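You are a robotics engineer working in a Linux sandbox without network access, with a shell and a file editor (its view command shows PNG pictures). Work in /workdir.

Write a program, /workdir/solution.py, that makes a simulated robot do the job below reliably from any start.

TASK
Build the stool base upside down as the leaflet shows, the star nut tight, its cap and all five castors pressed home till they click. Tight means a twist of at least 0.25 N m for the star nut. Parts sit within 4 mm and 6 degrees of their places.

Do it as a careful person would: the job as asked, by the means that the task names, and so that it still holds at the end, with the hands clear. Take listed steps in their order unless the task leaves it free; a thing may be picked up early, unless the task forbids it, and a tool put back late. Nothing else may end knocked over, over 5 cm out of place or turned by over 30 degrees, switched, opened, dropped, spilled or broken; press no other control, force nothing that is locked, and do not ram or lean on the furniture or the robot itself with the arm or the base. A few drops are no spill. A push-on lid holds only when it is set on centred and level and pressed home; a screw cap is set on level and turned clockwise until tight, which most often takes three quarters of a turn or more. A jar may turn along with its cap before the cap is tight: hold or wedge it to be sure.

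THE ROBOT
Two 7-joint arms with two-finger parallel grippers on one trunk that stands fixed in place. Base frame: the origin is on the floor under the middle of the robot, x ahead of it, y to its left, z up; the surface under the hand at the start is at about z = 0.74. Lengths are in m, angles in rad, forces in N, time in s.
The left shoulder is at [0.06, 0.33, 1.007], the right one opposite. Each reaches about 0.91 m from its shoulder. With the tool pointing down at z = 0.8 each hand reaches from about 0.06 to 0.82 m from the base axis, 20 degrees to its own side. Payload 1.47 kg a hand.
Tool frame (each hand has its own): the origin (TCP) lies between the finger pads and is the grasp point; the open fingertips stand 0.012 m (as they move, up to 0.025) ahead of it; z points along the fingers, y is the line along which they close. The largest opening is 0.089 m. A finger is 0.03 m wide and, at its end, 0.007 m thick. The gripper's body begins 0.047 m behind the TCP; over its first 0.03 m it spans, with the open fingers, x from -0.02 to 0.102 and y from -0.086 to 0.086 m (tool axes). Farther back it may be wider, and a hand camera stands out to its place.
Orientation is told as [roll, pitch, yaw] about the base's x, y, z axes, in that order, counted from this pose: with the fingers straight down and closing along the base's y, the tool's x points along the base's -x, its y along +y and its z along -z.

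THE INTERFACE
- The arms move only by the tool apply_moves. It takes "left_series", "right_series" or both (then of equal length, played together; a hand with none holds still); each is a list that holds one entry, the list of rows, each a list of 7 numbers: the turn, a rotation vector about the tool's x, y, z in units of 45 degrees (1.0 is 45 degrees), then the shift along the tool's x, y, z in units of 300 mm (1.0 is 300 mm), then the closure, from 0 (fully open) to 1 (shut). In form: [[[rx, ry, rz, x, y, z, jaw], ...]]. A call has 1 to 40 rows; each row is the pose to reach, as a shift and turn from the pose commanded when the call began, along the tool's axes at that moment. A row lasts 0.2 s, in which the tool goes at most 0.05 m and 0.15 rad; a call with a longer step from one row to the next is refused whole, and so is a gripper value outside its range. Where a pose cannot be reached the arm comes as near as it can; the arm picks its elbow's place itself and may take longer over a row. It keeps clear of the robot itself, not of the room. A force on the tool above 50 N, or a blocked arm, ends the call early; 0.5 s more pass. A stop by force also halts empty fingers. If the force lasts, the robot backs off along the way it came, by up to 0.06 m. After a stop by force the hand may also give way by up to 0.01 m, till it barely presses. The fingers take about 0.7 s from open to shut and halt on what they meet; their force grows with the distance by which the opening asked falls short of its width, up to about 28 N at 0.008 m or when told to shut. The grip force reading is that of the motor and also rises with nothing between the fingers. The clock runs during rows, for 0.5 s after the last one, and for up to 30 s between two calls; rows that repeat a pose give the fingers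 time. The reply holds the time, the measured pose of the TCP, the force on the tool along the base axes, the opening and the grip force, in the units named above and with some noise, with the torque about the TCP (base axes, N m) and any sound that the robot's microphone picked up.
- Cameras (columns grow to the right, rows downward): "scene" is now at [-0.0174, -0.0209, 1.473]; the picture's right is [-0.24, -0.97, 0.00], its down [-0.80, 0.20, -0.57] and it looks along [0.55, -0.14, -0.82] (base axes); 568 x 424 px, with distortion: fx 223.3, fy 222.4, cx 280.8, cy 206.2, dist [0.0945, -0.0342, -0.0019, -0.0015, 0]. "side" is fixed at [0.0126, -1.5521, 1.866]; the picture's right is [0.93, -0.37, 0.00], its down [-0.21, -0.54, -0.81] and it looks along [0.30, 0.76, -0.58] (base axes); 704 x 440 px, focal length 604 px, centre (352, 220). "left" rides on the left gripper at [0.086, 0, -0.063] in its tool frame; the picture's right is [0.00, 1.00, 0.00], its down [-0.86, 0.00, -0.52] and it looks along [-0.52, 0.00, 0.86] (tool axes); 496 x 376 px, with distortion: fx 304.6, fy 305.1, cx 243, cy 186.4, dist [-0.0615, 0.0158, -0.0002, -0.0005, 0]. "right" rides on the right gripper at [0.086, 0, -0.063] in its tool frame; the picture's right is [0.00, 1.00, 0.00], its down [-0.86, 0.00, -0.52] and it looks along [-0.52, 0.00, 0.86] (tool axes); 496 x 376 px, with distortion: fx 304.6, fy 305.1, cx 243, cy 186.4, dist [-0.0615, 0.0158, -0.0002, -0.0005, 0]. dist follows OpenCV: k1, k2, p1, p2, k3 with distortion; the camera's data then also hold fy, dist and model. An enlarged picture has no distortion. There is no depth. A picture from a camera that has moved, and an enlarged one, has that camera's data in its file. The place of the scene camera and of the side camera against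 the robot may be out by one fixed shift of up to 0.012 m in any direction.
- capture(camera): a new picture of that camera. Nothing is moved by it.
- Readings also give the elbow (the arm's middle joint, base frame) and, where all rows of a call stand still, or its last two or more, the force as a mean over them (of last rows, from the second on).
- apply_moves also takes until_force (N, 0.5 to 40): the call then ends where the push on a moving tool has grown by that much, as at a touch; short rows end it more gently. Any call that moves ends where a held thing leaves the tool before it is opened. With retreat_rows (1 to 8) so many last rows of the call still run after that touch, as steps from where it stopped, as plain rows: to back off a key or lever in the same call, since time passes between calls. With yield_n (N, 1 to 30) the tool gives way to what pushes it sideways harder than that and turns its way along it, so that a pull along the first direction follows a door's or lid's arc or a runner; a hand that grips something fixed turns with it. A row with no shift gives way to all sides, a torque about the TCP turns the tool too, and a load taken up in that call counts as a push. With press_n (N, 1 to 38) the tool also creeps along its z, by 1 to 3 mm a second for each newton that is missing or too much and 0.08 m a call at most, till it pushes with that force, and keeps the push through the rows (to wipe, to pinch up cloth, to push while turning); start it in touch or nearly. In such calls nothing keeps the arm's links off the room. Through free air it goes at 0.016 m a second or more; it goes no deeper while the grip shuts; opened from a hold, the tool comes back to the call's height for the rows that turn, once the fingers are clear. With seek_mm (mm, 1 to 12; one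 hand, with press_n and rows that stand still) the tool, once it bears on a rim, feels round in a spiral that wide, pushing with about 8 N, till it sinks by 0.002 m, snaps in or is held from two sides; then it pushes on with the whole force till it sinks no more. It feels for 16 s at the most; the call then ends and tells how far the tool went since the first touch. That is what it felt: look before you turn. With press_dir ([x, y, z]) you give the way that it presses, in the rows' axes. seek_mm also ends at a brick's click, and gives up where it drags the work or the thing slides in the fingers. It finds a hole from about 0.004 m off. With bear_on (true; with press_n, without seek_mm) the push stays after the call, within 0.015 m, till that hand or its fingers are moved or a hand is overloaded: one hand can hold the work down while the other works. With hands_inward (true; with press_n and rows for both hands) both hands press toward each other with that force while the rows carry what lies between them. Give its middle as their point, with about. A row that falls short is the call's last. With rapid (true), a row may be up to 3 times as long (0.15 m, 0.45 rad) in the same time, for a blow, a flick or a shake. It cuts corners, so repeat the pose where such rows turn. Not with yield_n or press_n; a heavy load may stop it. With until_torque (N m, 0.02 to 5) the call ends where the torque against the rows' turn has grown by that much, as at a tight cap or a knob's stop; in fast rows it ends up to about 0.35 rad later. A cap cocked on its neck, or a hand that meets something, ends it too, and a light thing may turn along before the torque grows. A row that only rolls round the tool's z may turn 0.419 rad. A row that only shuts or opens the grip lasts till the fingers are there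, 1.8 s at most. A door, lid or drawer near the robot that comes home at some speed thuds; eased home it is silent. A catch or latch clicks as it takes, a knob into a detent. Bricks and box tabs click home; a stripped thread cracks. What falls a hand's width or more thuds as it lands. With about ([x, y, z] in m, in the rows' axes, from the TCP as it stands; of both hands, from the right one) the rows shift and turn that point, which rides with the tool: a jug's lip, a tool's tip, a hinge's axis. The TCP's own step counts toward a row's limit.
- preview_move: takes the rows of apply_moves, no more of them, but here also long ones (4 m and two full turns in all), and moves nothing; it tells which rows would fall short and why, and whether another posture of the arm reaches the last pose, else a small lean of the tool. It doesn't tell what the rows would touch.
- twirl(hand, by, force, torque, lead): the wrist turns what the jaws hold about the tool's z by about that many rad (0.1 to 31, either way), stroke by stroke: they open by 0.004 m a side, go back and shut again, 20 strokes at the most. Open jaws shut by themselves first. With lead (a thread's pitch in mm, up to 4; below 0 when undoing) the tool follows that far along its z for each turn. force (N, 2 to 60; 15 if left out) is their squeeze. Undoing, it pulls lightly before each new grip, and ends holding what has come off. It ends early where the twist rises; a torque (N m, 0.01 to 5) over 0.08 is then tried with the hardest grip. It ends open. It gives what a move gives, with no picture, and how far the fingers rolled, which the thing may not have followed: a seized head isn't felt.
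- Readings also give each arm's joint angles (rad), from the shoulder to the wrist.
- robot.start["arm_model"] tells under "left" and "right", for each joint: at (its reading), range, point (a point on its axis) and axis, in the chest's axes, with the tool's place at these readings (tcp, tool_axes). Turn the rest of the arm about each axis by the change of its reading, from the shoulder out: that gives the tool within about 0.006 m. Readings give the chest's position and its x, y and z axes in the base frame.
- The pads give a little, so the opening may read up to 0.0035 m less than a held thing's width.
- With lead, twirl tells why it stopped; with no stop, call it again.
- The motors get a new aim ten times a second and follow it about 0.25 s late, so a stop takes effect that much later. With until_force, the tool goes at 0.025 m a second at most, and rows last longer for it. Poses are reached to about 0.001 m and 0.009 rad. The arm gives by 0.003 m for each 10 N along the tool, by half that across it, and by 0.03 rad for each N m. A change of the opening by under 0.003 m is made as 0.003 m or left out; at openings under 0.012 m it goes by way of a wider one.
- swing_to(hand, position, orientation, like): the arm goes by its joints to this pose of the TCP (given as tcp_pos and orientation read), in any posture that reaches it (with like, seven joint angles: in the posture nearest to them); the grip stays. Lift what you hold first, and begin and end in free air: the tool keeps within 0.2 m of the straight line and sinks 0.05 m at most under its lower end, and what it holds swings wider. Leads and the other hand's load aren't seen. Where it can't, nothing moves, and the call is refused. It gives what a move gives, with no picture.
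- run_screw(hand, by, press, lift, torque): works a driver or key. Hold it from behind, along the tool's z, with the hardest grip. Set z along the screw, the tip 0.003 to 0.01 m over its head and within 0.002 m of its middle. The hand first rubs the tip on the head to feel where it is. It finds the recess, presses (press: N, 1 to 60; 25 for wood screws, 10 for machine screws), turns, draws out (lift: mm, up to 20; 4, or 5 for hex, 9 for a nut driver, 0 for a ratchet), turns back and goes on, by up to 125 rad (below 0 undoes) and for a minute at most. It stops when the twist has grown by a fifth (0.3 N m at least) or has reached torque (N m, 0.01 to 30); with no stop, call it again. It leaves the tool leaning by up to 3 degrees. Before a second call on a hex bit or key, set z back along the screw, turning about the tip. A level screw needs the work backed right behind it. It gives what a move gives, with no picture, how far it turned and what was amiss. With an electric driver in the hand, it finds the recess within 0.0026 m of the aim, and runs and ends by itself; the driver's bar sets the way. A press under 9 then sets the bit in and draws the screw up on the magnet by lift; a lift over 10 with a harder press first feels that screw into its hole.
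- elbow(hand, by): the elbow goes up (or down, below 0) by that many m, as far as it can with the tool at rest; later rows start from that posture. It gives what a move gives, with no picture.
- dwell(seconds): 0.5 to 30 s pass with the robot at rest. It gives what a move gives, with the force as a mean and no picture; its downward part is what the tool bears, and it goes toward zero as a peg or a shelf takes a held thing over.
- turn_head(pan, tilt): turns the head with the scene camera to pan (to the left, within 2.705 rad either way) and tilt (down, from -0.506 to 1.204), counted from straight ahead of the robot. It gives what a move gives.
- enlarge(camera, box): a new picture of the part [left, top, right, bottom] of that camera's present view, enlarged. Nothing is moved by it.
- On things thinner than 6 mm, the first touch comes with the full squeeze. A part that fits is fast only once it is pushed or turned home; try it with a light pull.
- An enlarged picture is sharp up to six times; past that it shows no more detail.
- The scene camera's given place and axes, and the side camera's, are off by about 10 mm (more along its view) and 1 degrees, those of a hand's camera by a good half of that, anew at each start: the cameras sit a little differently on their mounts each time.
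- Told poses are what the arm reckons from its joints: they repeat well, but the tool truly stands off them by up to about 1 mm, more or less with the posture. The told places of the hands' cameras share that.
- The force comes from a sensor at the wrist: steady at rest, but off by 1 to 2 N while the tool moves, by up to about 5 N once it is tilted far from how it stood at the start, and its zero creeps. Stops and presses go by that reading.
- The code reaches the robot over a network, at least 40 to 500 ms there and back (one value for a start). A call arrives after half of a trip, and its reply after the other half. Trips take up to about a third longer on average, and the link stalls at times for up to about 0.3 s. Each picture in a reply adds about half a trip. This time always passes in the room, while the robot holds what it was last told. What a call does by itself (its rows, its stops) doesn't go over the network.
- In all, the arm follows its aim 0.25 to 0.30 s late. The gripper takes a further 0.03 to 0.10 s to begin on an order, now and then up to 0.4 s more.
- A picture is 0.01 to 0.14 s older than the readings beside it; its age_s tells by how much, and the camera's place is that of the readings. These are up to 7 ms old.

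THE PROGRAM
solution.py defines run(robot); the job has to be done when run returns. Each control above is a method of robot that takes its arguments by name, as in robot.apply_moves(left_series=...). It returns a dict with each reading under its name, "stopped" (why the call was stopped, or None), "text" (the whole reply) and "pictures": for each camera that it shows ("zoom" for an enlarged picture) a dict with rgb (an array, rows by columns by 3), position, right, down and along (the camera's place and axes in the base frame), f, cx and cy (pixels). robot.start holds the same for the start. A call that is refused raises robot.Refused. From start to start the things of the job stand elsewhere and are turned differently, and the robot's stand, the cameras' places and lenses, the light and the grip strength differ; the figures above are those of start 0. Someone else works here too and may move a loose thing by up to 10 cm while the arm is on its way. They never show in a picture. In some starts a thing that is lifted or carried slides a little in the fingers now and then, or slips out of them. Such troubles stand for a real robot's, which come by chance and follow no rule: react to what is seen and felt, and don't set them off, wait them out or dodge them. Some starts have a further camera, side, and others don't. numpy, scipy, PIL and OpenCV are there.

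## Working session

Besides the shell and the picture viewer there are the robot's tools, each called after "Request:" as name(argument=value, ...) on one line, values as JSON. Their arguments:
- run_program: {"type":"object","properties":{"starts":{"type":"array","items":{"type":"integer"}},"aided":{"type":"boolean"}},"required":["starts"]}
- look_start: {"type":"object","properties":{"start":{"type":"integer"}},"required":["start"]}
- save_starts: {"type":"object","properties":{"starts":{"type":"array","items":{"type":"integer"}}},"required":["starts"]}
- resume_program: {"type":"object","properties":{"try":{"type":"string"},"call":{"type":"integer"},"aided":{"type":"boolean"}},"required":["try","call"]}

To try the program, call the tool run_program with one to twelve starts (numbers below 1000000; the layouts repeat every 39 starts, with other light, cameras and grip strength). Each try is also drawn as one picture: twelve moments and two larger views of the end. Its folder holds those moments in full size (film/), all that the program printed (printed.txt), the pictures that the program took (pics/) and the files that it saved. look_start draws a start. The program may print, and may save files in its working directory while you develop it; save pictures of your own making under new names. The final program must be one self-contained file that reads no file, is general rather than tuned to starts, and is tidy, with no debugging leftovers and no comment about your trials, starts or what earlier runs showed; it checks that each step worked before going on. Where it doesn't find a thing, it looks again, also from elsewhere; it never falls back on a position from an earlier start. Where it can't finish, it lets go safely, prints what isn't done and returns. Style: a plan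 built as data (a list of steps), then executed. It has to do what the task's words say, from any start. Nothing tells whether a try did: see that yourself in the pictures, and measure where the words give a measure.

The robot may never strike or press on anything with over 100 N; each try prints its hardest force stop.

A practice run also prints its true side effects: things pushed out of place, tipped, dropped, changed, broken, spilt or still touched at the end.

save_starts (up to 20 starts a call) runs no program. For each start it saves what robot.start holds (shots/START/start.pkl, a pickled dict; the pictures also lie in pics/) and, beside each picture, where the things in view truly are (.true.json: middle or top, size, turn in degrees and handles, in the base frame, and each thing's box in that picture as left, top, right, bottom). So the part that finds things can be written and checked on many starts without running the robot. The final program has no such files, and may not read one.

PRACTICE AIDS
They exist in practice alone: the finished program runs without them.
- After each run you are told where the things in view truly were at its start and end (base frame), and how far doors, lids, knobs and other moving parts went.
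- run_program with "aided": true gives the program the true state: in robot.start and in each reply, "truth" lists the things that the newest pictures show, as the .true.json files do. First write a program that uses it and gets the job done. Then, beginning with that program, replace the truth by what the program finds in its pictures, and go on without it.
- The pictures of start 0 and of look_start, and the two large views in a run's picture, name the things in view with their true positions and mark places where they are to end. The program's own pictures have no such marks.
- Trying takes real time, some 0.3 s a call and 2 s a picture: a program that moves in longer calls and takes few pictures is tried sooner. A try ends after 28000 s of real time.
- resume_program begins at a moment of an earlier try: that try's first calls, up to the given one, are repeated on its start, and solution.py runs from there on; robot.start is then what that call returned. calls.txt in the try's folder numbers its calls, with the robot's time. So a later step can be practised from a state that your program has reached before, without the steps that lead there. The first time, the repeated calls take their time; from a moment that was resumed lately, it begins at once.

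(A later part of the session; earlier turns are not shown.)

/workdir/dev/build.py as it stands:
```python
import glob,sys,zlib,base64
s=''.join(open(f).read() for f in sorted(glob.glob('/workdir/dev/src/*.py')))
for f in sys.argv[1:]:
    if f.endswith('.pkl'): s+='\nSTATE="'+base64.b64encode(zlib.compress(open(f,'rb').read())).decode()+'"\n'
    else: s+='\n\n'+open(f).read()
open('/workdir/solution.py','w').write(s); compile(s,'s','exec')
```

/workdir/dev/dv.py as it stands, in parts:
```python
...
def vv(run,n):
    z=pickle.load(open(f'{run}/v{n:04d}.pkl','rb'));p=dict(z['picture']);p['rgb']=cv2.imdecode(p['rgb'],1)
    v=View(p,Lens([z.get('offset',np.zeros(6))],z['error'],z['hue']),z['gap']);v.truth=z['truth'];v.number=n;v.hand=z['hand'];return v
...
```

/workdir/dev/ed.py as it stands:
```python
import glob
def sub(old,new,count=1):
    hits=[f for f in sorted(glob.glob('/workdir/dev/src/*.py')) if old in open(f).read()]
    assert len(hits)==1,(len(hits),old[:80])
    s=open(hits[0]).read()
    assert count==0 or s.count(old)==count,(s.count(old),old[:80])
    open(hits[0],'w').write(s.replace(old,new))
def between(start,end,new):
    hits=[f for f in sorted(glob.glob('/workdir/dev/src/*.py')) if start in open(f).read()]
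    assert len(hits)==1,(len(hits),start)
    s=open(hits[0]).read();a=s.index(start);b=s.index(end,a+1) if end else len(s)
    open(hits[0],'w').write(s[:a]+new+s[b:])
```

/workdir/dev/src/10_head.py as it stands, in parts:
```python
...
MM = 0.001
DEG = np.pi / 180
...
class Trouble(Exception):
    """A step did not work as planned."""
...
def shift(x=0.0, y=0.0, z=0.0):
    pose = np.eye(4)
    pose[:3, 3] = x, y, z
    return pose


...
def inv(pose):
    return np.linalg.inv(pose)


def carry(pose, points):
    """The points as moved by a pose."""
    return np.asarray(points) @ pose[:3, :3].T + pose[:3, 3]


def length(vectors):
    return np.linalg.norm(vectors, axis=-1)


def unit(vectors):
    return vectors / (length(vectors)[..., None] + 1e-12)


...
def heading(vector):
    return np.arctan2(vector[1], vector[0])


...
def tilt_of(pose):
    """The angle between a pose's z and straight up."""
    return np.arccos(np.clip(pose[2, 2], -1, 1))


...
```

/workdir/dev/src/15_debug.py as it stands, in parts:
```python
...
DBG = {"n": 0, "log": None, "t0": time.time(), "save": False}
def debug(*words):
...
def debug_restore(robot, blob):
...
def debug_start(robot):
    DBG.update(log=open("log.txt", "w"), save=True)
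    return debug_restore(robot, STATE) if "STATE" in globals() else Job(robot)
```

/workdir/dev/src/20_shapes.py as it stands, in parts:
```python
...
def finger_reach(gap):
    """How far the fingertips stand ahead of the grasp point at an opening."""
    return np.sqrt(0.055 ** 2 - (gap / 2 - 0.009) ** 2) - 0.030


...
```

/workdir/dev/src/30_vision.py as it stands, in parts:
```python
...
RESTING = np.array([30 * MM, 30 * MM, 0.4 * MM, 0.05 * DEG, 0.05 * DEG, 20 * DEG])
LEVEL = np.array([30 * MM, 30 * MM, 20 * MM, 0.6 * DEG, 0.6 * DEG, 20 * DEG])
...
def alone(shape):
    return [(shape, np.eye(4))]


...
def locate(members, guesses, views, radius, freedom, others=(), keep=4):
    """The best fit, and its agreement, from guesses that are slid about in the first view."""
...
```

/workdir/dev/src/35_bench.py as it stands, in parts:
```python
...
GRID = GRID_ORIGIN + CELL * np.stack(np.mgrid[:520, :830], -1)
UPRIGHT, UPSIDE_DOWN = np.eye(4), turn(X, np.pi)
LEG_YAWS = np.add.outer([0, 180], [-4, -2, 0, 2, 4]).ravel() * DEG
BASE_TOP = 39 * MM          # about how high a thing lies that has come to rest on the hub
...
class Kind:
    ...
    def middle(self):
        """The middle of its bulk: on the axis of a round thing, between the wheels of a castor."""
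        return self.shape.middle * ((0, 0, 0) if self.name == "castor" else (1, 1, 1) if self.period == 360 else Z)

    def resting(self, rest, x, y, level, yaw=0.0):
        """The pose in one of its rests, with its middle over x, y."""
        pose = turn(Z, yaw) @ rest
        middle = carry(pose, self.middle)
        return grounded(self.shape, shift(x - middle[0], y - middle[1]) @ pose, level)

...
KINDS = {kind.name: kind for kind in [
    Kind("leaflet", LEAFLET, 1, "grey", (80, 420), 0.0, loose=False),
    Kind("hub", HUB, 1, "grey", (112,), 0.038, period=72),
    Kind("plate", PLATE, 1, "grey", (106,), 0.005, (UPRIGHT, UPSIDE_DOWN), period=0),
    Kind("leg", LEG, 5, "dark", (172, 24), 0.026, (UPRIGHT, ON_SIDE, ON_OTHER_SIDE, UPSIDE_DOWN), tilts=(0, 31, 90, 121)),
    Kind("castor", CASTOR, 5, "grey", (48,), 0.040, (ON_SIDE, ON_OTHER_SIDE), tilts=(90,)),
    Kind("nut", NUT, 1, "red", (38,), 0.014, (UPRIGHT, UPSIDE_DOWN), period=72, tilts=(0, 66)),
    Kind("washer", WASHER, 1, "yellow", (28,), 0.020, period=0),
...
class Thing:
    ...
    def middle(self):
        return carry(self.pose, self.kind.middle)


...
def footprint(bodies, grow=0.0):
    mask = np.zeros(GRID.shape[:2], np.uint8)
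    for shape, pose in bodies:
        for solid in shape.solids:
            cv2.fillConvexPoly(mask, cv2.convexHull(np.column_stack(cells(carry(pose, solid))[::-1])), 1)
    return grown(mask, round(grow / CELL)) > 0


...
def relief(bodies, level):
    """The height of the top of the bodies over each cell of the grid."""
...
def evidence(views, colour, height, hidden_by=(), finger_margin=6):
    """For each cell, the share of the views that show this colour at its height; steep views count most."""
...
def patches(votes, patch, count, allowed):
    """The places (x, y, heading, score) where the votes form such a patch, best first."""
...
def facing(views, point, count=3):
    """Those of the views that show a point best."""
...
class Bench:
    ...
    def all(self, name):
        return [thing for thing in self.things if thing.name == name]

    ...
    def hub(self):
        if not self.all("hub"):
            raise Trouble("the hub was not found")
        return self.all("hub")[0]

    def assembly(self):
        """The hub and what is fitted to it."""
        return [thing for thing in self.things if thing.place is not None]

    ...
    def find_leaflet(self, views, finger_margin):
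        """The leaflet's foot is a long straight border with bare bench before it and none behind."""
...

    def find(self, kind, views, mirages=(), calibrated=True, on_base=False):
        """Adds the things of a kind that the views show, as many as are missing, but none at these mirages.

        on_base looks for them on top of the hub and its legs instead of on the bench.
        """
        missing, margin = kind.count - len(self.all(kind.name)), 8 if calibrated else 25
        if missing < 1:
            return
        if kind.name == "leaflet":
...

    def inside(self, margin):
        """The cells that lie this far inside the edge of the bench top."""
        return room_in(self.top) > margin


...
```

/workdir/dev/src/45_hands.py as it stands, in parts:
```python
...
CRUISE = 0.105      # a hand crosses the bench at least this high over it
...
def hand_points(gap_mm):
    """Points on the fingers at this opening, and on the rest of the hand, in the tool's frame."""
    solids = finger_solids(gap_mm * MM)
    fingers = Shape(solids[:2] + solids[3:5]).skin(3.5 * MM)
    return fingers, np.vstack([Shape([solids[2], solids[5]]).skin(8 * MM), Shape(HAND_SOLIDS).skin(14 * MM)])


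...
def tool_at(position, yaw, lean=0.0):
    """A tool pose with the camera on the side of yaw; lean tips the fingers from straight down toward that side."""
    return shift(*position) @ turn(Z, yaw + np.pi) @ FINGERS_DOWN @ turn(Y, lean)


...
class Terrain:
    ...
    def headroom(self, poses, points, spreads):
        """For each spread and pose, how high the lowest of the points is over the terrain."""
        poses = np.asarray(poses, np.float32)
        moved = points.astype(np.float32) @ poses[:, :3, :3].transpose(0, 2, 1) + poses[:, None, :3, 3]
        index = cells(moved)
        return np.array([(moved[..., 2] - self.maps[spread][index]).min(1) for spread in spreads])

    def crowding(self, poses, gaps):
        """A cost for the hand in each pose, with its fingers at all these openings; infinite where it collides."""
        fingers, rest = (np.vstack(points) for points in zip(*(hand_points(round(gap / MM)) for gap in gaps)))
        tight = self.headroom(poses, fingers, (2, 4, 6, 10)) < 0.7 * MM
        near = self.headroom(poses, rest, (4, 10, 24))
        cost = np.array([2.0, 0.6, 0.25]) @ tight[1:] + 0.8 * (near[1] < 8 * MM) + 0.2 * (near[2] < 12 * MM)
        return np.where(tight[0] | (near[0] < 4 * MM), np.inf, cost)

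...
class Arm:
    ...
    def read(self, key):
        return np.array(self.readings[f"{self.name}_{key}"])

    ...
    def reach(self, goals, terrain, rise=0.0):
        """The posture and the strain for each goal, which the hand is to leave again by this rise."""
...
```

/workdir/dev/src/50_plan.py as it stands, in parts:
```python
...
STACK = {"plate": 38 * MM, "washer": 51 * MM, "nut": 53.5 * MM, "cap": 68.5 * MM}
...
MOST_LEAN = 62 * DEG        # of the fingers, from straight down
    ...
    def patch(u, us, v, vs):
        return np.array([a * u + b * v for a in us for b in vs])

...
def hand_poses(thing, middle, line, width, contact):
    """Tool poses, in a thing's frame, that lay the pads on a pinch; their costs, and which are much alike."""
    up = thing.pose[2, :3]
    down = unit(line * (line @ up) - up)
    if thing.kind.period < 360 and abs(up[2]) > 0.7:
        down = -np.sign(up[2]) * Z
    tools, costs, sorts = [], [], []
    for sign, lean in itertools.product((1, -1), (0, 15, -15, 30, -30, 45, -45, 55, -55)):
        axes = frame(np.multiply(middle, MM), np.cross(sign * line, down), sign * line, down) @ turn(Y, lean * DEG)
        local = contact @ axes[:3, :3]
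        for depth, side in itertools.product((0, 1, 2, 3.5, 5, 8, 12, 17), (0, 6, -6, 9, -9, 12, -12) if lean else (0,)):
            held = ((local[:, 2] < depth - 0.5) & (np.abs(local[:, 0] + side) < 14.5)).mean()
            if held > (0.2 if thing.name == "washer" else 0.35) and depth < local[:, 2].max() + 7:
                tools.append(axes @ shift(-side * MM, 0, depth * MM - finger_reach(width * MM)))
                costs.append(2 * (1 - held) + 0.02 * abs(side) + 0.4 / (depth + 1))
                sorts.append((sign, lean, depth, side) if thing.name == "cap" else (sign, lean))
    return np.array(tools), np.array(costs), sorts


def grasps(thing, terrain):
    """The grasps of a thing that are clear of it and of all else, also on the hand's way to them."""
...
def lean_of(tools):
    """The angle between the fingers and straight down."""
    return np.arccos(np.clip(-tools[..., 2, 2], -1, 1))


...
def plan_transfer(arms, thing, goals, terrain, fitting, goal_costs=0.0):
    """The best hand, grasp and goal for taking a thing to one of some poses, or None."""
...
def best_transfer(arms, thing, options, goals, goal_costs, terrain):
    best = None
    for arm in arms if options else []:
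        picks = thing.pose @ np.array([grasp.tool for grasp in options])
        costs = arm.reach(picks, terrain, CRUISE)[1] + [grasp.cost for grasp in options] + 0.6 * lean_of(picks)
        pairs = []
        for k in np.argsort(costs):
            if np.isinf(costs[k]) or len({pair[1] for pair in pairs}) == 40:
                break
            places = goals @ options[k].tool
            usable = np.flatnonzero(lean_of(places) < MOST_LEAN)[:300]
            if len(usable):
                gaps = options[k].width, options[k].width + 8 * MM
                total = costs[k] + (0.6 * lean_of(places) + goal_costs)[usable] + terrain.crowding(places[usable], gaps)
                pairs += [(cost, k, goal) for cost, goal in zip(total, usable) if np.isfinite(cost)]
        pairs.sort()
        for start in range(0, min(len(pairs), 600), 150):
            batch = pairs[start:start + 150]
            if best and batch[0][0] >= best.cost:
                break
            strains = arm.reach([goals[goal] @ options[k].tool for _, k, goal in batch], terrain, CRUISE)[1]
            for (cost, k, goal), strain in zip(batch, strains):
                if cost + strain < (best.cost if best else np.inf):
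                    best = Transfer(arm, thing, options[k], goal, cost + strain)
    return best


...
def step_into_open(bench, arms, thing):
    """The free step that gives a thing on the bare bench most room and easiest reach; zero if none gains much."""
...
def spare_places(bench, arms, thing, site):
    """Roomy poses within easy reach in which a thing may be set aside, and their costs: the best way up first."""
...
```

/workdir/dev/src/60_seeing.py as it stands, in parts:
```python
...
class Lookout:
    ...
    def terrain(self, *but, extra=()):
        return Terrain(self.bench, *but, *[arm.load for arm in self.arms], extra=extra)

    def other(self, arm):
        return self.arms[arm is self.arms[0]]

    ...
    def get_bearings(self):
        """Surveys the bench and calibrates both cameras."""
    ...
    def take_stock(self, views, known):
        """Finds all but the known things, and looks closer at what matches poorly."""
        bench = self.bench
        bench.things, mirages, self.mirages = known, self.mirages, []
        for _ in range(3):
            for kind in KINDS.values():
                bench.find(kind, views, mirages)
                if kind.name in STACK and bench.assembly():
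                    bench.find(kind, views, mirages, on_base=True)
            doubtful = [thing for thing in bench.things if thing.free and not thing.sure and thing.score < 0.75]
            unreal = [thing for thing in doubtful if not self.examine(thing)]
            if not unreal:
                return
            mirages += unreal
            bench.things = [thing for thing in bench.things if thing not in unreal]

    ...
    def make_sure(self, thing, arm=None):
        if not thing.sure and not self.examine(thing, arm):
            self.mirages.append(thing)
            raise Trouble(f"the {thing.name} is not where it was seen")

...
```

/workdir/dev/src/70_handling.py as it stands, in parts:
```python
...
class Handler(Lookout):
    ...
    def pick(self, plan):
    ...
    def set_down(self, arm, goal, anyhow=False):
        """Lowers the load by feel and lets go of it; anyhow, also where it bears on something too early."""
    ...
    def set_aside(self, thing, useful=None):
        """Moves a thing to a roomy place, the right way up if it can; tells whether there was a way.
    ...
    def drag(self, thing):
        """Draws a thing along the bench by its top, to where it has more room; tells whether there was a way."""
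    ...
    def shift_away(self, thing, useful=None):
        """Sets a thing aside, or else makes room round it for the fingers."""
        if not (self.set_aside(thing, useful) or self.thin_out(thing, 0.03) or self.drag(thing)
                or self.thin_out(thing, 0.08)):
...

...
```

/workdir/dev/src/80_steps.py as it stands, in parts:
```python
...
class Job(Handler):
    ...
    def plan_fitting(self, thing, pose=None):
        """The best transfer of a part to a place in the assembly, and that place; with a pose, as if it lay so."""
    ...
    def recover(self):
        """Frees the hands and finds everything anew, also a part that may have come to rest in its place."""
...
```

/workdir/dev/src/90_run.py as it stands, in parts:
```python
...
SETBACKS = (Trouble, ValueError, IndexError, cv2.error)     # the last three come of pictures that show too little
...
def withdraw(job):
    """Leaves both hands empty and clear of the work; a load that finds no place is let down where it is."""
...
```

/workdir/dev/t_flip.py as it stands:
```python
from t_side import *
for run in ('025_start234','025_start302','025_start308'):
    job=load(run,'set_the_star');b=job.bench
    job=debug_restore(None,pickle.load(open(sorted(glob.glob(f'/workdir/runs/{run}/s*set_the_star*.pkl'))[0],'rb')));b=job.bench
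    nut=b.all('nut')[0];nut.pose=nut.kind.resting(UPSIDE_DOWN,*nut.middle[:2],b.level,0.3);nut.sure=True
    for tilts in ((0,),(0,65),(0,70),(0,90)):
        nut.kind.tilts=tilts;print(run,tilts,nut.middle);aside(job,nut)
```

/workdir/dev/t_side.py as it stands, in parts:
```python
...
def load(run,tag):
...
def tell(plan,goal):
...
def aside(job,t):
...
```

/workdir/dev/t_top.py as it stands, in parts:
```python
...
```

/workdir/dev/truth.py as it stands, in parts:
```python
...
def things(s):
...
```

```bash
cd /workdir/dev; python3 - <<'EOF'
from ed import *
between('    def find(self, kind, views, mirages=()','    def inside(self, margin):','''    def sightings(self, kind, views, allowed, calibrated, on_base=False):
        """What looks like a thing of this kind in the allowed cells: on the bench, or on top of the base."""
        known = [thing for thing in self.things if thing.kind.colour != "wood" or kind.colour == "wood"]
        bright = kind.colour in ("red", "yellow")
        hidden_by = [thing.body for thing in known if (not bright or thing.kind.colour == kind.colour)
                     and (thing.place is None or not on_base)]
        height = self.level + (BASE_TOP + kind.middle[2] if on_base else kind.patch_height)
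        votes = evidence(views, kind.colour, height, hidden_by, 8 if calibrated else 25)
        count = kind.count - len(self.all(kind.name)) + 2 * kind.loose
        for x, y, yaw, score in patches(votes, kind.patch, count, allowed):
            if not kind.loose:
                yield Thing(kind, kind.resting(UPRIGHT, x, y, self.level, yaw), score)
                continue
            guesses = self.guesses(kind, x, y, yaws=yaw + LEG_YAWS if kind.name == "leg" else None)
            near = facing(views, np.array([x, y, height]), 3 if calibrated else 1)
            radius = 0.03 if on_base else 0.012 if calibrated else 0.04
            pose, agreement = locate(alone(kind.shape), guesses, near, radius, RESTING if calibrated else LEVEL,
                                     [thing.body for thing in known])
            score += agreement * (3 if kind.name == "hub" else 1) - 0.25
            plain = kind.name == "leg" and tilt_of(pose) < 1 * DEG and agreement > 0.55 and score > 1.0
            debug("found", kind.name, carry(pose, kind.middle).round(4), round(score, 2), round(agreement, 2), round(tilt_of(pose) / DEG), on_base)
            yield Thing(kind, pose, score, sure=plain)

    def find(self, kind, views, mirages=(), calibrated=True):
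        """Adds the things of a kind that the views show, as many as are missing, but none at these mirages."""
        if len(self.all(kind.name)) >= kind.count:
            return
        if kind.name == "leaflet":
            self.things += self.find_leaflet(views, 8 if calibrated else 25)
            return
        allowed = self.inside(0.004) & ~footprint([thing.body for thing in mirages if thing.kind is kind])
        found = list(self.sightings(kind, views, allowed, calibrated))
        if kind.name in STACK and self.assembly():
            allowed &= footprint([thing.body for thing in self.assembly()], 0.02)
            allowed &= length(GRID - self.hub.pose[:2, 3]) > kind.patch[0] / 2 * MM
            found += self.sightings(kind, views, allowed, calibrated, on_base=True)
        for thing in sorted(found, key=lambda thing: -thing.score):
            rivals = [other for other in self.all(kind.name) if length(other.middle - thing.middle) < 0.03]
            if thing.score > 0.4 and not rivals and len(self.all(kind.name)) < kind.count:
                self.things.append(thing)

''')
sub('''                if kind.name in STACK and bench.assembly():
                    bench.find(kind, views, mirages, on_base=True)
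''','')
EOF
sed -i '/on_base=True/d' t_top.py;  python3 t_top.py 026_start274 026_start286 026_start277 026_start288 026_start276 026_start290 | grep -v "^found.* 0\.[0-3][0-9]* 0\.[0-9]* [0-9]* [FT]"
```

```text
== 026_start274
resurvey [ 1.5  0.8 -0.  -0.  -0.3 13.4] 0.4764 [ 1.5  0.8 -0.  -0.1 -0.3 13.5] 0.4766
[ 0.46  -0.082  0.74 ] 2.24403715133667
found plate [ 0.5081 -0.119   0.7847] 0.87 0.56 0 True
found plate [ 0.5648 -0.2809  0.7454] 0.48 0.29 180 True
found nut [0.7842 0.2692 0.7462] 1.22 0.73 0 False
found washer [0.6291 0.1372 0.7587] 1.55 0.9 0 False
found washer [0.534  0.0178 0.759 ] 0.41 0.25 0 False
found cap [0.5364 0.0179 0.7456] 1.22 0.54 0 False
found cap [ 0.84   -0.354   0.7452] 0.35 0 0 False
[('plate', array([ 0.508, -0.119,  0.785]), np.float64(0.87)), ('nut', array([0.784, 0.269, 0.746]), np.float64(1.22)), ('washer', array([0.629, 0.137, 0.759]), np.float64(1.55)), ('cap', array([0.536, 0.018, 0.746]), np.float64(1.22))]
== 026_start286
resurvey [-0.5 -0.1 -0.1 -0.1  0.1 -5.9] 0.4223 [-0.5 -0.2 -0.1 -0.1  0.1 -5.8] 0.4227
[0.481 0.04  0.74 ] 2.19464373588562
found plate [ 0.548  -0.014   0.7457] 0.41 0.2 0 False
found plate [ 0.5358 -0.001   0.7845] 0.87 0.58 180 True
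found plate [ 0.4962 -0.1692  0.7775] 0.4 0.24 0 True
found nut [0.7395 0.4688 0.7464] 1.21 0.75 0 False
found washer [0.7113 0.2335 0.7589] 1.43 0.78 0 False
found washer [0.7862 0.3391 0.7405] 0.4 0.24 0 False
found cap [0.7844 0.3427 0.7455] 1.33 0.63 0 False
found cap [ 0.8996 -0.3239  0.7485] 0.45 0.22 90 False
[('plate', array([ 0.536, -0.001,  0.784]), np.float64(0.87)), ('nut', array([0.739, 0.469, 0.746]), np.float64(1.21)), ('washer', array([0.711, 0.233, 0.759]), np.float64(1.43)), ('cap', array([0.784, 0.343, 0.745]), np.float64(1.33))]
== 026_start277
resurvey [ 0.3 -0.   0.  -0.  -0.   1.2] 0.4845 [ 0.3 -0.   0.  -0.  -0.   1.2] 0.4843
[0.521 0.019 0.74 ] 2.318585157394409
found nut [0.8001 0.3212 0.7461] 1.14 0.67 0 False
found washer [0.6812 0.1707 0.7403] 0.41 0.32 0 False
found washer [0.5688 0.0165 0.782 ] 1.13 0.73 0 True
found cap [0.6851 0.172  0.7452] 1.34 0.66 0 False
[('nut', array([0.8  , 0.321, 0.746]), np.float64(1.14)), ('washer', array([0.569, 0.016, 0.782]), np.float64(1.13)), ('cap', array([0.685, 0.172, 0.745]), np.float64(1.34))]
== 026_start288
resurvey [-0.3  0.3  0.1 -0.1 -0.1 -2.3] 0.5081 [-0.3  0.3  0.1 -0.1 -0.1 -2.3] 0.5081
[0.531 0.04  0.74 ] 2.42309308052063
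found nut [0.7493 0.0839 0.7472] 1.22 0.75 0 False
found washer [0.7168 0.2327 0.741 ] 0.5 0.35 0 False
found washer [0.5736 0.0587 0.7828] 0.8 0.75 0 False
found washer [0.5736 0.0587 0.7829] 1.12 0.75 0 True
found cap [0.71   0.2341 0.7459] 1.41 0.72 0 False
[('nut', array([0.749, 0.084, 0.747]), np.float64(1.22)), ('washer', array([0.574, 0.059, 0.783]), np.float64(1.12)), ('cap', array([0.71 , 0.234, 0.746]), np.float64(1.41))]
== 026_start276
resurvey [ 0.7  1.2 -0.1 -0.2  0.1 -0.8] 0.4994 [ 0.7  1.2 -0.1 -0.2  0.1 -0.8] 0.4995
[0.531 0.069 0.74 ] 2.2973971366882324
found nut [0.6446 0.2277 0.7469] 0.76 0.57 180 False
found washer [0.5855 0.1227 0.7408] 0.96 0.76 0 False
found washer [0.7032 0.4771 0.7407] 0.42 0.28 0 False
found cap [0.7014 0.48   0.7457] 1.41 0.74 0 False
[('nut', array([0.645, 0.228, 0.747]), np.float64(0.76)), ('washer', array([0.586, 0.123, 0.741]), np.float64(0.96)), ('cap', array([0.701, 0.48 , 0.746]), np.float64(1.41))]
== 026_start290
resurvey [  0.1   0.7   0.2  -0.   -0.2 -11.4] 0.538 [  0.1   0.7   0.2  -0.   -0.2 -11.4] 0.5381
[ 0.49  -0.04   0.739] 2.5436036586761475
found nut [0.6056 0.3663 0.7457] 1.13 0.69 0 False
found washer [0.6233 0.384  0.74  ] 0.55 0.36 0 False
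[('nut', array([0.606, 0.366, 0.746]), np.float64(1.13)), ('washer', array([0.623, 0.384, 0.74 ]), np.float64(0.55))]
```

```bash
cd /workdir/dev; sed -i 's/((0,),(0,65),(0,70),(0,90))/((0,66),)/' t_flip.py; python3 t_flip.py; cat > t_top2.py <<'EOF'
from t_side import *
import sys
def last_survey(run):
    vs=[vv(run,int(f[-8:-4])) for f in sorted(glob.glob(run+'/v*.pkl'))[-22:]]
    return [v for v in vs if v.pose[2,3]>1.1][-8:]
for a,name in (('274','plate'),('277','washer'),('288','washer'),('276','washer'),('276','nut'),('292','washer')):
    run=glob.glob(f'/workdir/runs/026*{a}')[-1];print('==',a)
    job=debug_restore(None,pickle.load(open(sorted(glob.glob(run+'/s*end*'))[-1],'rb')));b=job.bench
    views=last_survey(run)
    b.things=b.assembly();DBG['quiet']=True
    for kind in KINDS.values(): b.find(kind,views)
    DBG['quiet']=False
    t=b.all(name)[0];t.sure=True
    r=job.plan_fitting(t)
    if r: tell(r[0],b.hub.pose@r[1])
    else: aside(job,t)
    if name=='washer':
        def tr(arm,goal): print('   travel',arm.name,goal[:3,3],round(lean_of(goal)/DEG)); raise Trouble('ok')
        job.travel=tr
        try: job.drag(t)
        except Trouble: pass
EOF
python3 t_top2.py
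```

```text
025_start234 (0, 66) [0.786 0.083 0.748]
 aside 168 4.1 s
   none
 aside 3360 8.0 s
   none
 aside 168 11.7 s
   left cost 2.23 pick lean 15 slope 0.0 place lean 15 slope 0.0 tilt 180 at [0.584 0.28  0.762] tcp in thing [ -5.488  -2.94  -12.868] w 42.0
025_start302 (0, 66) [0.751 0.395 0.746]
 aside 168 3.1 s
   none
 aside 3360 6.5 s
   none
 aside 168 9.8 s
   left cost 5.38 pick lean 55 slope 0.0 place lean 55 slope 0.0 tilt 180 at [0.576 0.446 0.76 ] tcp in thing [-12.361  -8.981 -12.697] w 43.0
025_start308 (0, 66) [0.636 0.456 0.747]
 aside 168 3.7 s
   none
 aside 3360 7.3 s
   none
 aside 168 10.4 s
   left cost 8.15 pick lean 55 slope 0.0 place lean 55 slope 0.0 tilt 180 at [0.572 0.456 0.761] tcp in thing [-13.023  -9.462 -13.27 ] w 43.0
== 274
plan plate [ 0.5081 -0.119   0.7847] 0.7349
   right cost 0.73 pick lean 0 slope 0.0 place lean 0 slope -0.0 tilt 0 at [ 0.46  -0.082  0.778] tcp in thing [ 0.     0.    28.389] w 40.0
== 277
plan washer [0.5688 0.0165 0.782 ] 2.207
   left cost 2.21 pick lean 0 slope -0.0 place lean 0 slope 0.0 tilt 0 at [0.521 0.019 0.791] tcp in thing [ 0.     0.    25.672] w 30.0
drag washer [0.5688 0.0165 0.782 ] [0. 0. 0.] False
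== 288
plan washer [0.5736 0.0587 0.7829] 1.957
   left cost 1.96 pick lean 0 slope -0.0 place lean 0 slope -0.0 tilt 0 at [0.531 0.04  0.791] tcp in thing [ 0.     0.    25.672] w 30.0
drag washer [0.5736 0.0587 0.7829] [0. 0. 0.] False
== 276
plan washer [0.5855 0.1227 0.7408] None
 aside 168 2.3 s
   none
 aside 168 4.4 s
   none
drag washer [0.5855 0.1227 0.7408] [0.0238 0.0183 0.    ] None
== 276
plan nut [0.6446 0.2277 0.7469] None
 aside 168 3.3 s
   none
 aside 3360 6.8 s
   none
 aside 168 11.5 s
   left cost 0.87 pick lean 0 slope -0.0 place lean 0 slope -0.0 tilt 180 at [0.588 0.354 0.761] tcp in thing [  0.34   -1.046 -10.175] w 42.0
== 292
plan washer [0.6812 0.2293 0.7408] 2.158
   left cost 2.16 pick lean 0 slope 0.0 place lean 0 slope -0.0 tilt 0 at [0.59  0.05  0.791] tcp in thing [ 0.     0.    25.672] w 30.0
drag washer [0.6812 0.2293 0.7408] [-0.05    0.0866  0.    ] None
```

```bash
cd /workdir/dev; cat > t_flip2.py <<'EOF'
from t_side import *
run='025_start234'
job=debug_restore(None,pickle.load(open(sorted(glob.glob(f'/workdir/runs/{run}/s*set_the_star*.pkl'))[0],'rb')));b=job.bench
nut=b.all('nut')[0];nut.pose=nut.kind.resting(UPSIDE_DOWN,0.584,0.28,b.level,0.3);nut.sure=True
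T=job.terrain(nut)
G=grasps(nut,T)
goals,costs=list(spare_places(b,job.arms,nut,job.site))[1]
for g in G:
    pk=nut.pose@g.tool
    if lean_of(pk)<44*DEG: continue
    pl=goals@g.tool;u=np.flatnonzero(lean_of(pl)<MOST_LEAN)
    s=''
    if len(u):
        f,r=hand_points(43)
        s=(T.headroom(pl[u],f,(0,))[0].max().round(4),T.headroom(pl[u],r,(0,))[0].max().round(4),np.isfinite(T.crowding(pl[u],(g.width,g.width+.008))).sum())
    print(round(lean_of(pk)/DEG),g.width,round(g.cost,2),len(u),round(lean_of(pl).min()/DEG),s,[round(a.reach([pk],T,CRUISE)[1][0],1) for a in job.arms], carry(inv(g.tool),[0,0,.0093])*1000)
EOF
python3 t_flip2.py
```

```text
45 0.043000000000000003 3.43 0 69  [np.float64(0.4), np.float64(0.0)] [-15.041   0.     18.237]
55 0.043000000000000003 3.43 504 59 (np.float32(0.0066), np.float32(-0.0273), np.int64(0)) [np.float64(inf), np.float64(inf)] [-9.255  0.    25.132]
45 0.043000000000000003 3.43 0 69  [np.float64(inf), np.float64(inf)] [-8.677  0.    24.601]
55 0.043000000000000003 3.63 504 59 (np.float32(0.0007), np.float32(-0.0333), np.int64(0)) [np.float64(0.8), np.float64(0.1)] [-14.417   0.     17.76 ]
55 0.043000000000000003 3.43 504 59 (np.float32(0.0007), np.float32(-0.0333), np.int64(0)) [np.float64(0.2), np.float64(inf)] [-14.417   0.     17.76 ]
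45 0.043000000000000003 3.43 0 69  [np.float64(0.2), np.float64(inf)] [-15.041  -0.     18.237]
45 0.043000000000000003 3.63 0 69  [np.float64(0.0), np.float64(inf)] [-8.677 -0.    24.601]
55 0.043000000000000003 4.13 504 59 (np.float32(0.0066), np.float32(-0.0273), np.int64(0)) [np.float64(0.2), np.float64(inf)] [-9.255  0.    25.132]
45 0.043000000000000003 3.43 0 69  [np.float64(0.0), np.float64(inf)] [-15.041   0.     18.237]
45 0.043000000000000003 3.43 0 69  [np.float64(0.1), np.float64(0.7)] [-8.677 -0.    24.601]
55 0.043000000000000003 3.43 504 59 (np.float32(0.0007), np.float32(-0.0333), np.int64(0)) [np.float64(0.0), np.float64(inf)] [-14.417   0.     17.76 ]
55 0.043000000000000003 4.43 504 59 (np.float32(0.0066), np.float32(-0.0273), np.int64(0)) [np.float64(0.1), np.float64(1.0)] [-9.255  0.    25.132]
45 0.043000000000000003 3.43 0 69  [np.float64(inf), np.float64(inf)] [-15.041   0.     18.237]
55 0.043000000000000003 3.43 504 59 (np.float32(0.0066), np.float32(-0.0273), np.int64(0)) [np.float64(0.9), np.float64(inf)] [-9.255  0.    25.132]
45 0.043000000000000003 3.43 0 69  [np.float64(0.6), np.float64(inf)] [-8.677 -0.    24.601]
55 0.043000000000000003 3.43 504 59 (np.float32(0.0007), np.float32(-0.0333), np.int64(0)) [np.float64(inf), np.float64(inf)] [-14.417  -0.     17.76 ]
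45 0.043000000000000003 3.43 0 69  [np.float64(0.0), np.float64(0.1)] [-15.041  -0.     18.237]
55 0.043000000000000003 3.43 504 59 (np.float32(0.0066), np.float32(-0.0273), np.int64(0)) [np.float64(0.1), np.float64(inf)] [-9.255 -0.    25.132]
45 0.043000000000000003 3.43 0 69  [np.float64(0.1), np.float64(inf)] [-8.677 -0.    24.601]
```

```bash
cd /workdir/dev; python3 - <<'EOF'
from ed import *
sub('tilts=(0, 66))','tilts=(0, 73))')
sub('''    for sign, lean in itertools.product((1, -1), (0, 15, -15, 30, -30, 45, -45, 55, -55)):
''','''    leans = (15, 30, 38) if thing.name == "nut" else (15, 30, 45, 55)
    for sign, lean in itertools.product((1, -1), (0, *np.outer(leans, (1, -1)).ravel())):
''')
sub('''            usable = np.flatnonzero(lean_of(places) < MOST_LEAN)[:300]
''','''            usable = np.flatnonzero(lean_of(places) < MOST_LEAN + 8 * DEG * (thing.name == "nut"))[:300]
''')
EOF
sed -i 's/<44\*DEG/<35*DEG/; s/<MOST_LEAN/<70*DEG/' t_flip2.py;  sed -i 's/((0,66),)/((0,73),)/' t_flip.py; python3 t_flip2.py | head -12; python3 t_flip.py
```

```text
38 0.043000000000000003 3.43 168 69 (np.float32(0.0054), np.float32(-0.0489), np.int64(0)) [np.float64(0.5), np.float64(inf)] [-8.331  0.    24.174]
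38 0.043000000000000003 3.43 168 69 (np.float32(-0.0008), np.float32(1e-04), np.int64(0)) [np.float64(0.5), np.float64(0.0)] [15.423  0.    18.633]
38 0.043000000000000003 3.43 168 69 (np.float32(-0.0008), np.float32(-0.0551), np.int64(0)) [np.float64(0.5), np.float64(0.0)] [-15.423   0.     18.633]
38 0.043000000000000003 4.43 168 69 (np.float32(0.0054), np.float32(0.0064), np.int64(126)) [np.float64(0.0), np.float64(inf)] [ 8.331  0.    24.174]
38 0.043000000000000003 3.43 168 69 (np.float32(0.0054), np.float32(-0.0489), np.int64(0)) [np.float64(0.0), np.float64(inf)] [-8.331  0.    24.174]
38 0.043000000000000003 3.43 168 69 (np.float32(-0.0008), np.float32(1e-04), np.int64(0)) [np.float64(0.2), np.float64(inf)] [15.423 -0.    18.633]
38 0.043000000000000003 3.43 168 69 (np.float32(-0.0008), np.float32(-0.0551), np.int64(0)) [np.float64(0.2), np.float64(inf)] [-15.423   0.     18.633]
38 0.043000000000000003 4.83 168 69 (np.float32(0.0058), np.float32(0.0067), np.int64(125)) [np.float64(0.0), np.float64(inf)] [ 8.331 -0.    25.174]
38 0.043000000000000003 3.43 168 69 (np.float32(0.0054), np.float32(-0.0489), np.int64(0)) [np.float64(0.1), np.float64(0.3)] [-8.331  0.    24.174]
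38 0.043000000000000003 3.43 168 69 (np.float32(-0.0008), np.float32(1e-04), np.int64(0)) [np.float64(0.0), np.float64(inf)] [15.423 -0.    18.633]
38 0.043000000000000003 3.43 168 69 (np.float32(-0.0008), np.float32(-0.0551), np.int64(0)) [np.float64(0.0), np.float64(inf)] [-15.423   0.     18.633]
38 0.043000000000000003 4.43 168 69 (np.float32(0.0054), np.float32(0.0064), np.int64(126)) [np.float64(0.1), np.float64(0.4)] [ 8.331 -0.    24.174]
025_start234 (0, 73) [0.786 0.083 0.748]
 aside 168 3.0 s
   none
 aside 3360 5.7 s
   left cost 7.9 pick lean 38 slope -0.0 place lean 69 slope 0.0 tilt 73 at [0.482 0.405 0.765] tcp in thing [ -7.227  -5.251 -15.666] w 43.0
025_start302 (0, 73) [0.751 0.395 0.746]
 aside 168 2.5 s
   none
 aside 3360 4.9 s
   left cost 6.01 pick lean 38 slope -0.0 place lean 69 slope 0.0 tilt 73 at [0.48  0.449 0.764] tcp in thing [ -9.638  -7.002 -14.607] w 43.0
025_start308 (0, 73) [0.636 0.456 0.747]
 aside 168 2.6 s
   none
 aside 3360 5.1 s
   left cost 8.3 pick lean 38 slope -0.0 place lean 69 slope 0.0 tilt 73 at [0.513 0.428 0.764] tcp in thing [ -9.638  -7.002 -14.607] w 43.0
```

```bash
cd /workdir/dev; cat > x_flip.py <<'EOF'
def run(robot):
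    job = debug_start(robot)
    job.get_bearings()
    b = job.bench
    kind = KINDS["nut"]
    for k in range(10):
        try:
            b.bad_grips.clear()
            nut = b.all("nut")[0]
            job.make_sure(nut)
            print("nut", nut.middle.round(3), "tilt", round(tilt_of(nut.pose) / DEG))
            if nut.lies_well:
                kind.tilts = (107,)
                goals, costs = next(spare_places(b, job.arms, nut, None))
                kind.tilts = (0, 73)
                plan = plan_transfer(job.arms, nut, goals, job.terrain(nut), False, costs)
                if plan is None:
                    print("  no plan"); job.set_aside(nut); continue
                job.pick(plan)
                job.set_down(plan.arm, goals[plan.goal])
            else:
                job.shift_away(nut)
            print("  let go at", round(tilt_of(nut.pose) / DEG))
        except SETBACKS as trouble:
            print("  TROUBLE", trouble)
            try:
                job.recover()
            except SETBACKS as trouble:
                print("  TROUBLE2", trouble)
            if not b.all("nut"):
                break
    withdraw(job)
EOF
python3 build.py x_flip.py; cat > t_drag2.py <<'EOF'
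exec(open('t_top2.py').read().split('for a,name')[0])
for a in ('292','276'):
    run=glob.glob(f'/workdir/runs/026*{a}')[-1];print('==',a)
    job=debug_restore(None,pickle.load(open(sorted(glob.glob(run+'/s*end*'))[-1],'rb')));b=job.bench
    t=b.all('washer')[0];T=job.terrain(t)
    step=step_into_open(b,job.arms,t);start=t.middle
    top=relief([t.body],b.level)[length(GRID-start[:2])<0.015].max();print(step,top)
    for off in (0,0.005,0.009):
      for yaw in np.arange(0,180,22.5)*DEG:
        tool=tool_at(np.append(start[:2],top)+off*unit(step),heading(step)+yaw)@shift(z=-finger_reach(0))
        print(off,round(yaw/DEG),np.array([T.crowding([shift(*s*step)@tool],[0.0])[0] for s in np.linspace(0,1,9)]))
EOF
python3 t_drag2.py | awk 'NR<12 || NR>26'
```

```text
== 292
[-0.05   0.087  0.   ] 0.74245673
0 0 [0.2  3.05  inf 3.05 0.45 0.2  0.2  0.   0.  ]
0 22 [0.2  1.05  inf 3.05 0.45 0.2  0.2  0.   0.  ]
0 45 [0.2   inf  inf  inf 0.45 0.2  0.2  0.   0.  ]
0 68 [0.2  3.05  inf 3.05 0.45 0.2  0.   0.   0.  ]
0 90 [0.45  inf  inf  inf 0.45 0.2  0.2  0.   0.  ]
0 112 [0.45 3.05  inf 3.05 0.45 0.2  0.2  0.   0.  ]
0 135 [0.2  1.05  inf 3.05 0.45 0.2  0.   0.   0.  ]
0 158 [0.2  1.05  inf 3.05 0.45 0.2  0.   0.   0.  ]
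0.005 0 [0.45  inf 3.05 3.05 0.45 0.2  0.   0.   0.  ]
== 276
[0.024 0.018 0.   ] 0.7423268
0 0 [ inf 3.85 1.25 1.25 1.   1.   0.2  0.2  0.2 ]
0 22 [ inf  inf 1.25 1.25 1.   0.2  0.2  0.2  0.2 ]
0 45 [inf inf inf 1.  1.  0.2 0.2 0.2 0.2]
0 68 [ inf  inf  inf 1.25 1.   1.   0.2  0.2  0.2 ]
0 90 [ inf  inf 1.25 1.25 1.   1.   0.2  0.2  0.2 ]
0 112 [ inf  inf 1.25 1.25 1.   0.2  0.2  0.2  0.2 ]
0 135 [ inf  inf  inf 1.25 1.   0.2  0.2  0.2  0.2 ]
0 158 [ inf  inf 1.25 1.25 1.   0.2  0.2  0.2  0.2 ]
0.005 0 [1.85 1.25 1.25 1.   0.2  0.2  0.2  0.2  0.2 ]
0.005 22 [ inf 1.25 1.25 1.   0.2  0.2  0.2  0.2  0.2 ]
0.005 45 [ inf 1.25 1.25 0.2  0.2  0.2  0.2  0.2  0.2 ]
0.005 68 [ inf 1.25 1.25 1.   0.2  0.2  0.2  0.2  0.2 ]
0.005 90 [1.25 1.25 1.25 1.   0.2  0.2  0.2  0.2  0.2 ]
0.005 112 [ inf 1.25 1.   0.2  0.2  0.2  0.2  0.2  0.2 ]
0.005 135 [ inf 1.25 1.   0.2  0.2  0.2  0.2  0.2  0.2 ]
0.005 158 [ inf 1.25 1.   1.   0.2  0.2  0.2  0.2  0.2 ]
0.009 0 [1.25 1.25 1.   0.2  0.2  0.2  0.2  0.2  0.2 ]
0.009 22 [1.25 1.   1.   0.2  0.2  0.2  0.2  0.2  0.2 ]
0.009 45 [1.25 1.   0.2  0.2  0.2  0.2  0.2  0.2  0.2 ]
0.009 68 [1.25 1.25 1.   0.2  0.2  0.2  0.2  0.2  0.2 ]
0.009 90 [1.25 1.   1.   0.2  0.2  0.2  0.2  0.2  0.2 ]
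0.009 112 [1.25 1.   0.2  0.2  0.2  0.2  0.2  0.2  0.2 ]
0.009 135 [1.25 1.   0.2  0.2  0.2  0.2  0.2  0.2  0.2 ]
0.009 158 [1.25 1.   1.   0.2  0.2  0.2  0.2  0.2  0.2 ]
```

Request:
run_program(starts=[292,282])

```text
start 292: the program ran to its end; ended at 724 s after 347 calls; force stops 0; side effects: none; picture: runs/029_start292/film.png
truly, at the start (base frame, m): base hub middle [0.625, 0.022, 0.778], turned 138.0 degrees; base leg middle [0.458, 0.075, 0.759], turned 78.0 degrees; base leg middle [0.507, 0.305, 0.759], turned 167.0 degrees; base leg middle [0.511, 0.436, 0.759], turned 158.0 degrees; base leg middle [0.642, 0.279, 0.759], turned -85.0 degrees; base leg middle [0.709, 0.334, 0.759], turned 90.0 degrees; clamp plate middle [0.745, -0.158, 0.747], turned 88.0 degrees; hub washer middle [0.816, 0.313, 0.759], turned -87.0 degrees; star nut middle [0.762, -0.008, 0.747], turned 61.0 degrees; thread cap middle [0.825, 0.136, 0.746], turned -88.0 degrees; grey castor middle [0.511, -0.199, 0.764], turned -98.0 degrees; grey castor middle [0.585, -0.122, 0.764], turned 107.0 degrees; grey castor middle [0.654, -0.305, 0.779], turned -152.0 degrees; grey castor middle [0.467, -0.099, 0.764], turned 73.0 degrees; grey castor middle [0.689, -0.501, 0.764], turned -175.0 degrees; castor block middle [0.546, -0.325, 0.754], turned -90.0 degrees
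truly, at the end (base frame, m): base hub middle [0.625, 0.022, 0.778], turned 138.0 degrees; base leg middle [0.458, 0.075, 0.759], turned 78.0 degrees; base leg middle [0.507, 0.305, 0.759], turned 167.0 degrees; base leg middle [0.511, 0.436, 0.759], turned 158.0 degrees; base leg middle [0.642, 0.279, 0.759], turned -85.0 degrees; base leg middle [0.709, 0.334, 0.759], turned 90.0 degrees; clamp plate middle [0.745, -0.158, 0.747], turned 88.0 degrees; hub washer middle [0.816, 0.313, 0.759], turned -87.0 degrees; star nut middle [0.488, 0.541, 0.76], turned -63.0 degrees; thread cap middle [0.825, 0.136, 0.746], turned -88.0 degrees; grey castor middle [0.511, -0.199, 0.764], turned -98.0 degrees; grey castor middle [0.585, -0.122, 0.764], turned 107.0 degrees; grey castor middle [0.654, -0.305, 0.779], turned -152.0 degrees; grey castor middle [0.467, -0.099, 0.764], turned 73.0 degrees; grey castor middle [0.689, -0.501, 0.764], turned -175.0 degrees
nut [ 0.762 -0.008  0.747] tilt 0
  let go at 107
nut [0.546 0.519 0.747] tilt 180
  let go at 73
  TROUBLE the nut is not where it was seen
nut [0.488 0.569 0.747] tilt 0
  let go at 107
nut [0.547 0.522 0.747] tilt 180
  let go at 73
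nut [0.483 0.533 0.761] tilt 91
  let go at 91
nut [0.488 0.541 0.76 ] tilt 89
  let go at 89
nut [0.488 0.54  0.76 ] tilt 89
  let go at 89
nut [0.488 0.541 0.76 ] tilt 89
  let go at 89
nut [0.487 0.541 0.76 ] tilt 89
  let go at 89

start 282: the program ran to its end; ended at 747 s after 331 calls; force stops 0; side effects: none; picture: runs/029_start282/film.png
truly, at the start (base frame, m): base hub middle [0.406, -0.061, 0.778], turned -179.0 degrees; base leg middle [0.342, 0.336, 0.759], turned 86.0 degrees; base leg middle [0.474, 0.451, 0.759], turned -128.0 degrees; base leg middle [0.609, 0.412, 0.759], turned 87.0 degrees; base leg middle [0.795, 0.294, 0.759], turned 95.0 degrees; base leg middle [0.573, 0.09, 0.759], turned -179.0 degrees; clamp plate middle [0.6, -0.051, 0.747], turned 61.0 degrees; hub washer middle [0.677, 0.3, 0.759], turned -96.0 degrees; star nut middle [0.626, 0.194, 0.747], turned -164.0 degrees; thread cap middle [0.486, 0.187, 0.746], turned -110.0 degrees; grey castor middle [0.377, -0.477, 0.764], turned -18.0 degrees; grey castor middle [0.698, -0.349, 0.764], turned 20.0 degrees; grey castor middle [0.447, -0.18, 0.764], turned 68.0 degrees; grey castor middle [0.506, -0.493, 0.764], turned -20.0 degrees; grey castor middle [0.596, -0.28, 0.764], turned -39.0 degrees; peg board middle [0.684, 0.365, 0.752], turned -96.0 degrees
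truly, at the end (base frame, m): base hub middle [0.406, -0.061, 0.778], turned -179.0 degrees; base leg middle [0.342, 0.336, 0.759], turned 86.0 degrees; base leg middle [0.474, 0.451, 0.759], turned -128.0 degrees; base leg middle [0.609, 0.412, 0.759], turned 87.0 degrees; base leg middle [0.795, 0.294, 0.759], turned 95.0 degrees; base leg middle [0.573, 0.09, 0.759], turned -179.0 degrees; clamp plate middle [0.6, -0.051, 0.747], turned 61.0 degrees; hub washer middle [0.677, 0.3, 0.759], turned -96.0 degrees; star nut middle [0.533, 0.295, 0.747], turned -89.0 degrees; thread cap middle [0.486, 0.187, 0.746], turned -110.0 degrees; grey castor middle [0.377, -0.477, 0.764], turned -18.0 degrees; grey castor middle [0.698, -0.349, 0.764], turned 20.0 degrees; grey castor middle [0.447, -0.18, 0.764], turned 68.0 degrees; grey castor middle [0.506, -0.493, 0.764], turned -20.0 degrees; grey castor middle [0.596, -0.28, 0.764], turned -39.0 degrees; castor block middle [0.446, -0.325, 0.754], turned -90.0 degrees
nut [0.626 0.193 0.746] tilt 0
  let go at 107
nut [0.505 0.313 0.746] tilt 180
  let go at 73
nut [0.469 0.275 0.746] tilt 0
  let go at 107
nut [0.505 0.323 0.746] tilt 180
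  let go at 73
  TROUBLE the nut is not where it was seen
nut [0.515 0.3   0.746] tilt 0
  let go at 107
nut [0.553 0.177 0.746] tilt 180
  let go at 73
  TROUBLE the nut is not where it was seen
nut [0.528 0.31  0.746] tilt 0
  let go at 107
nut [0.56  0.189 0.746] tilt 180
  let go at 73
```

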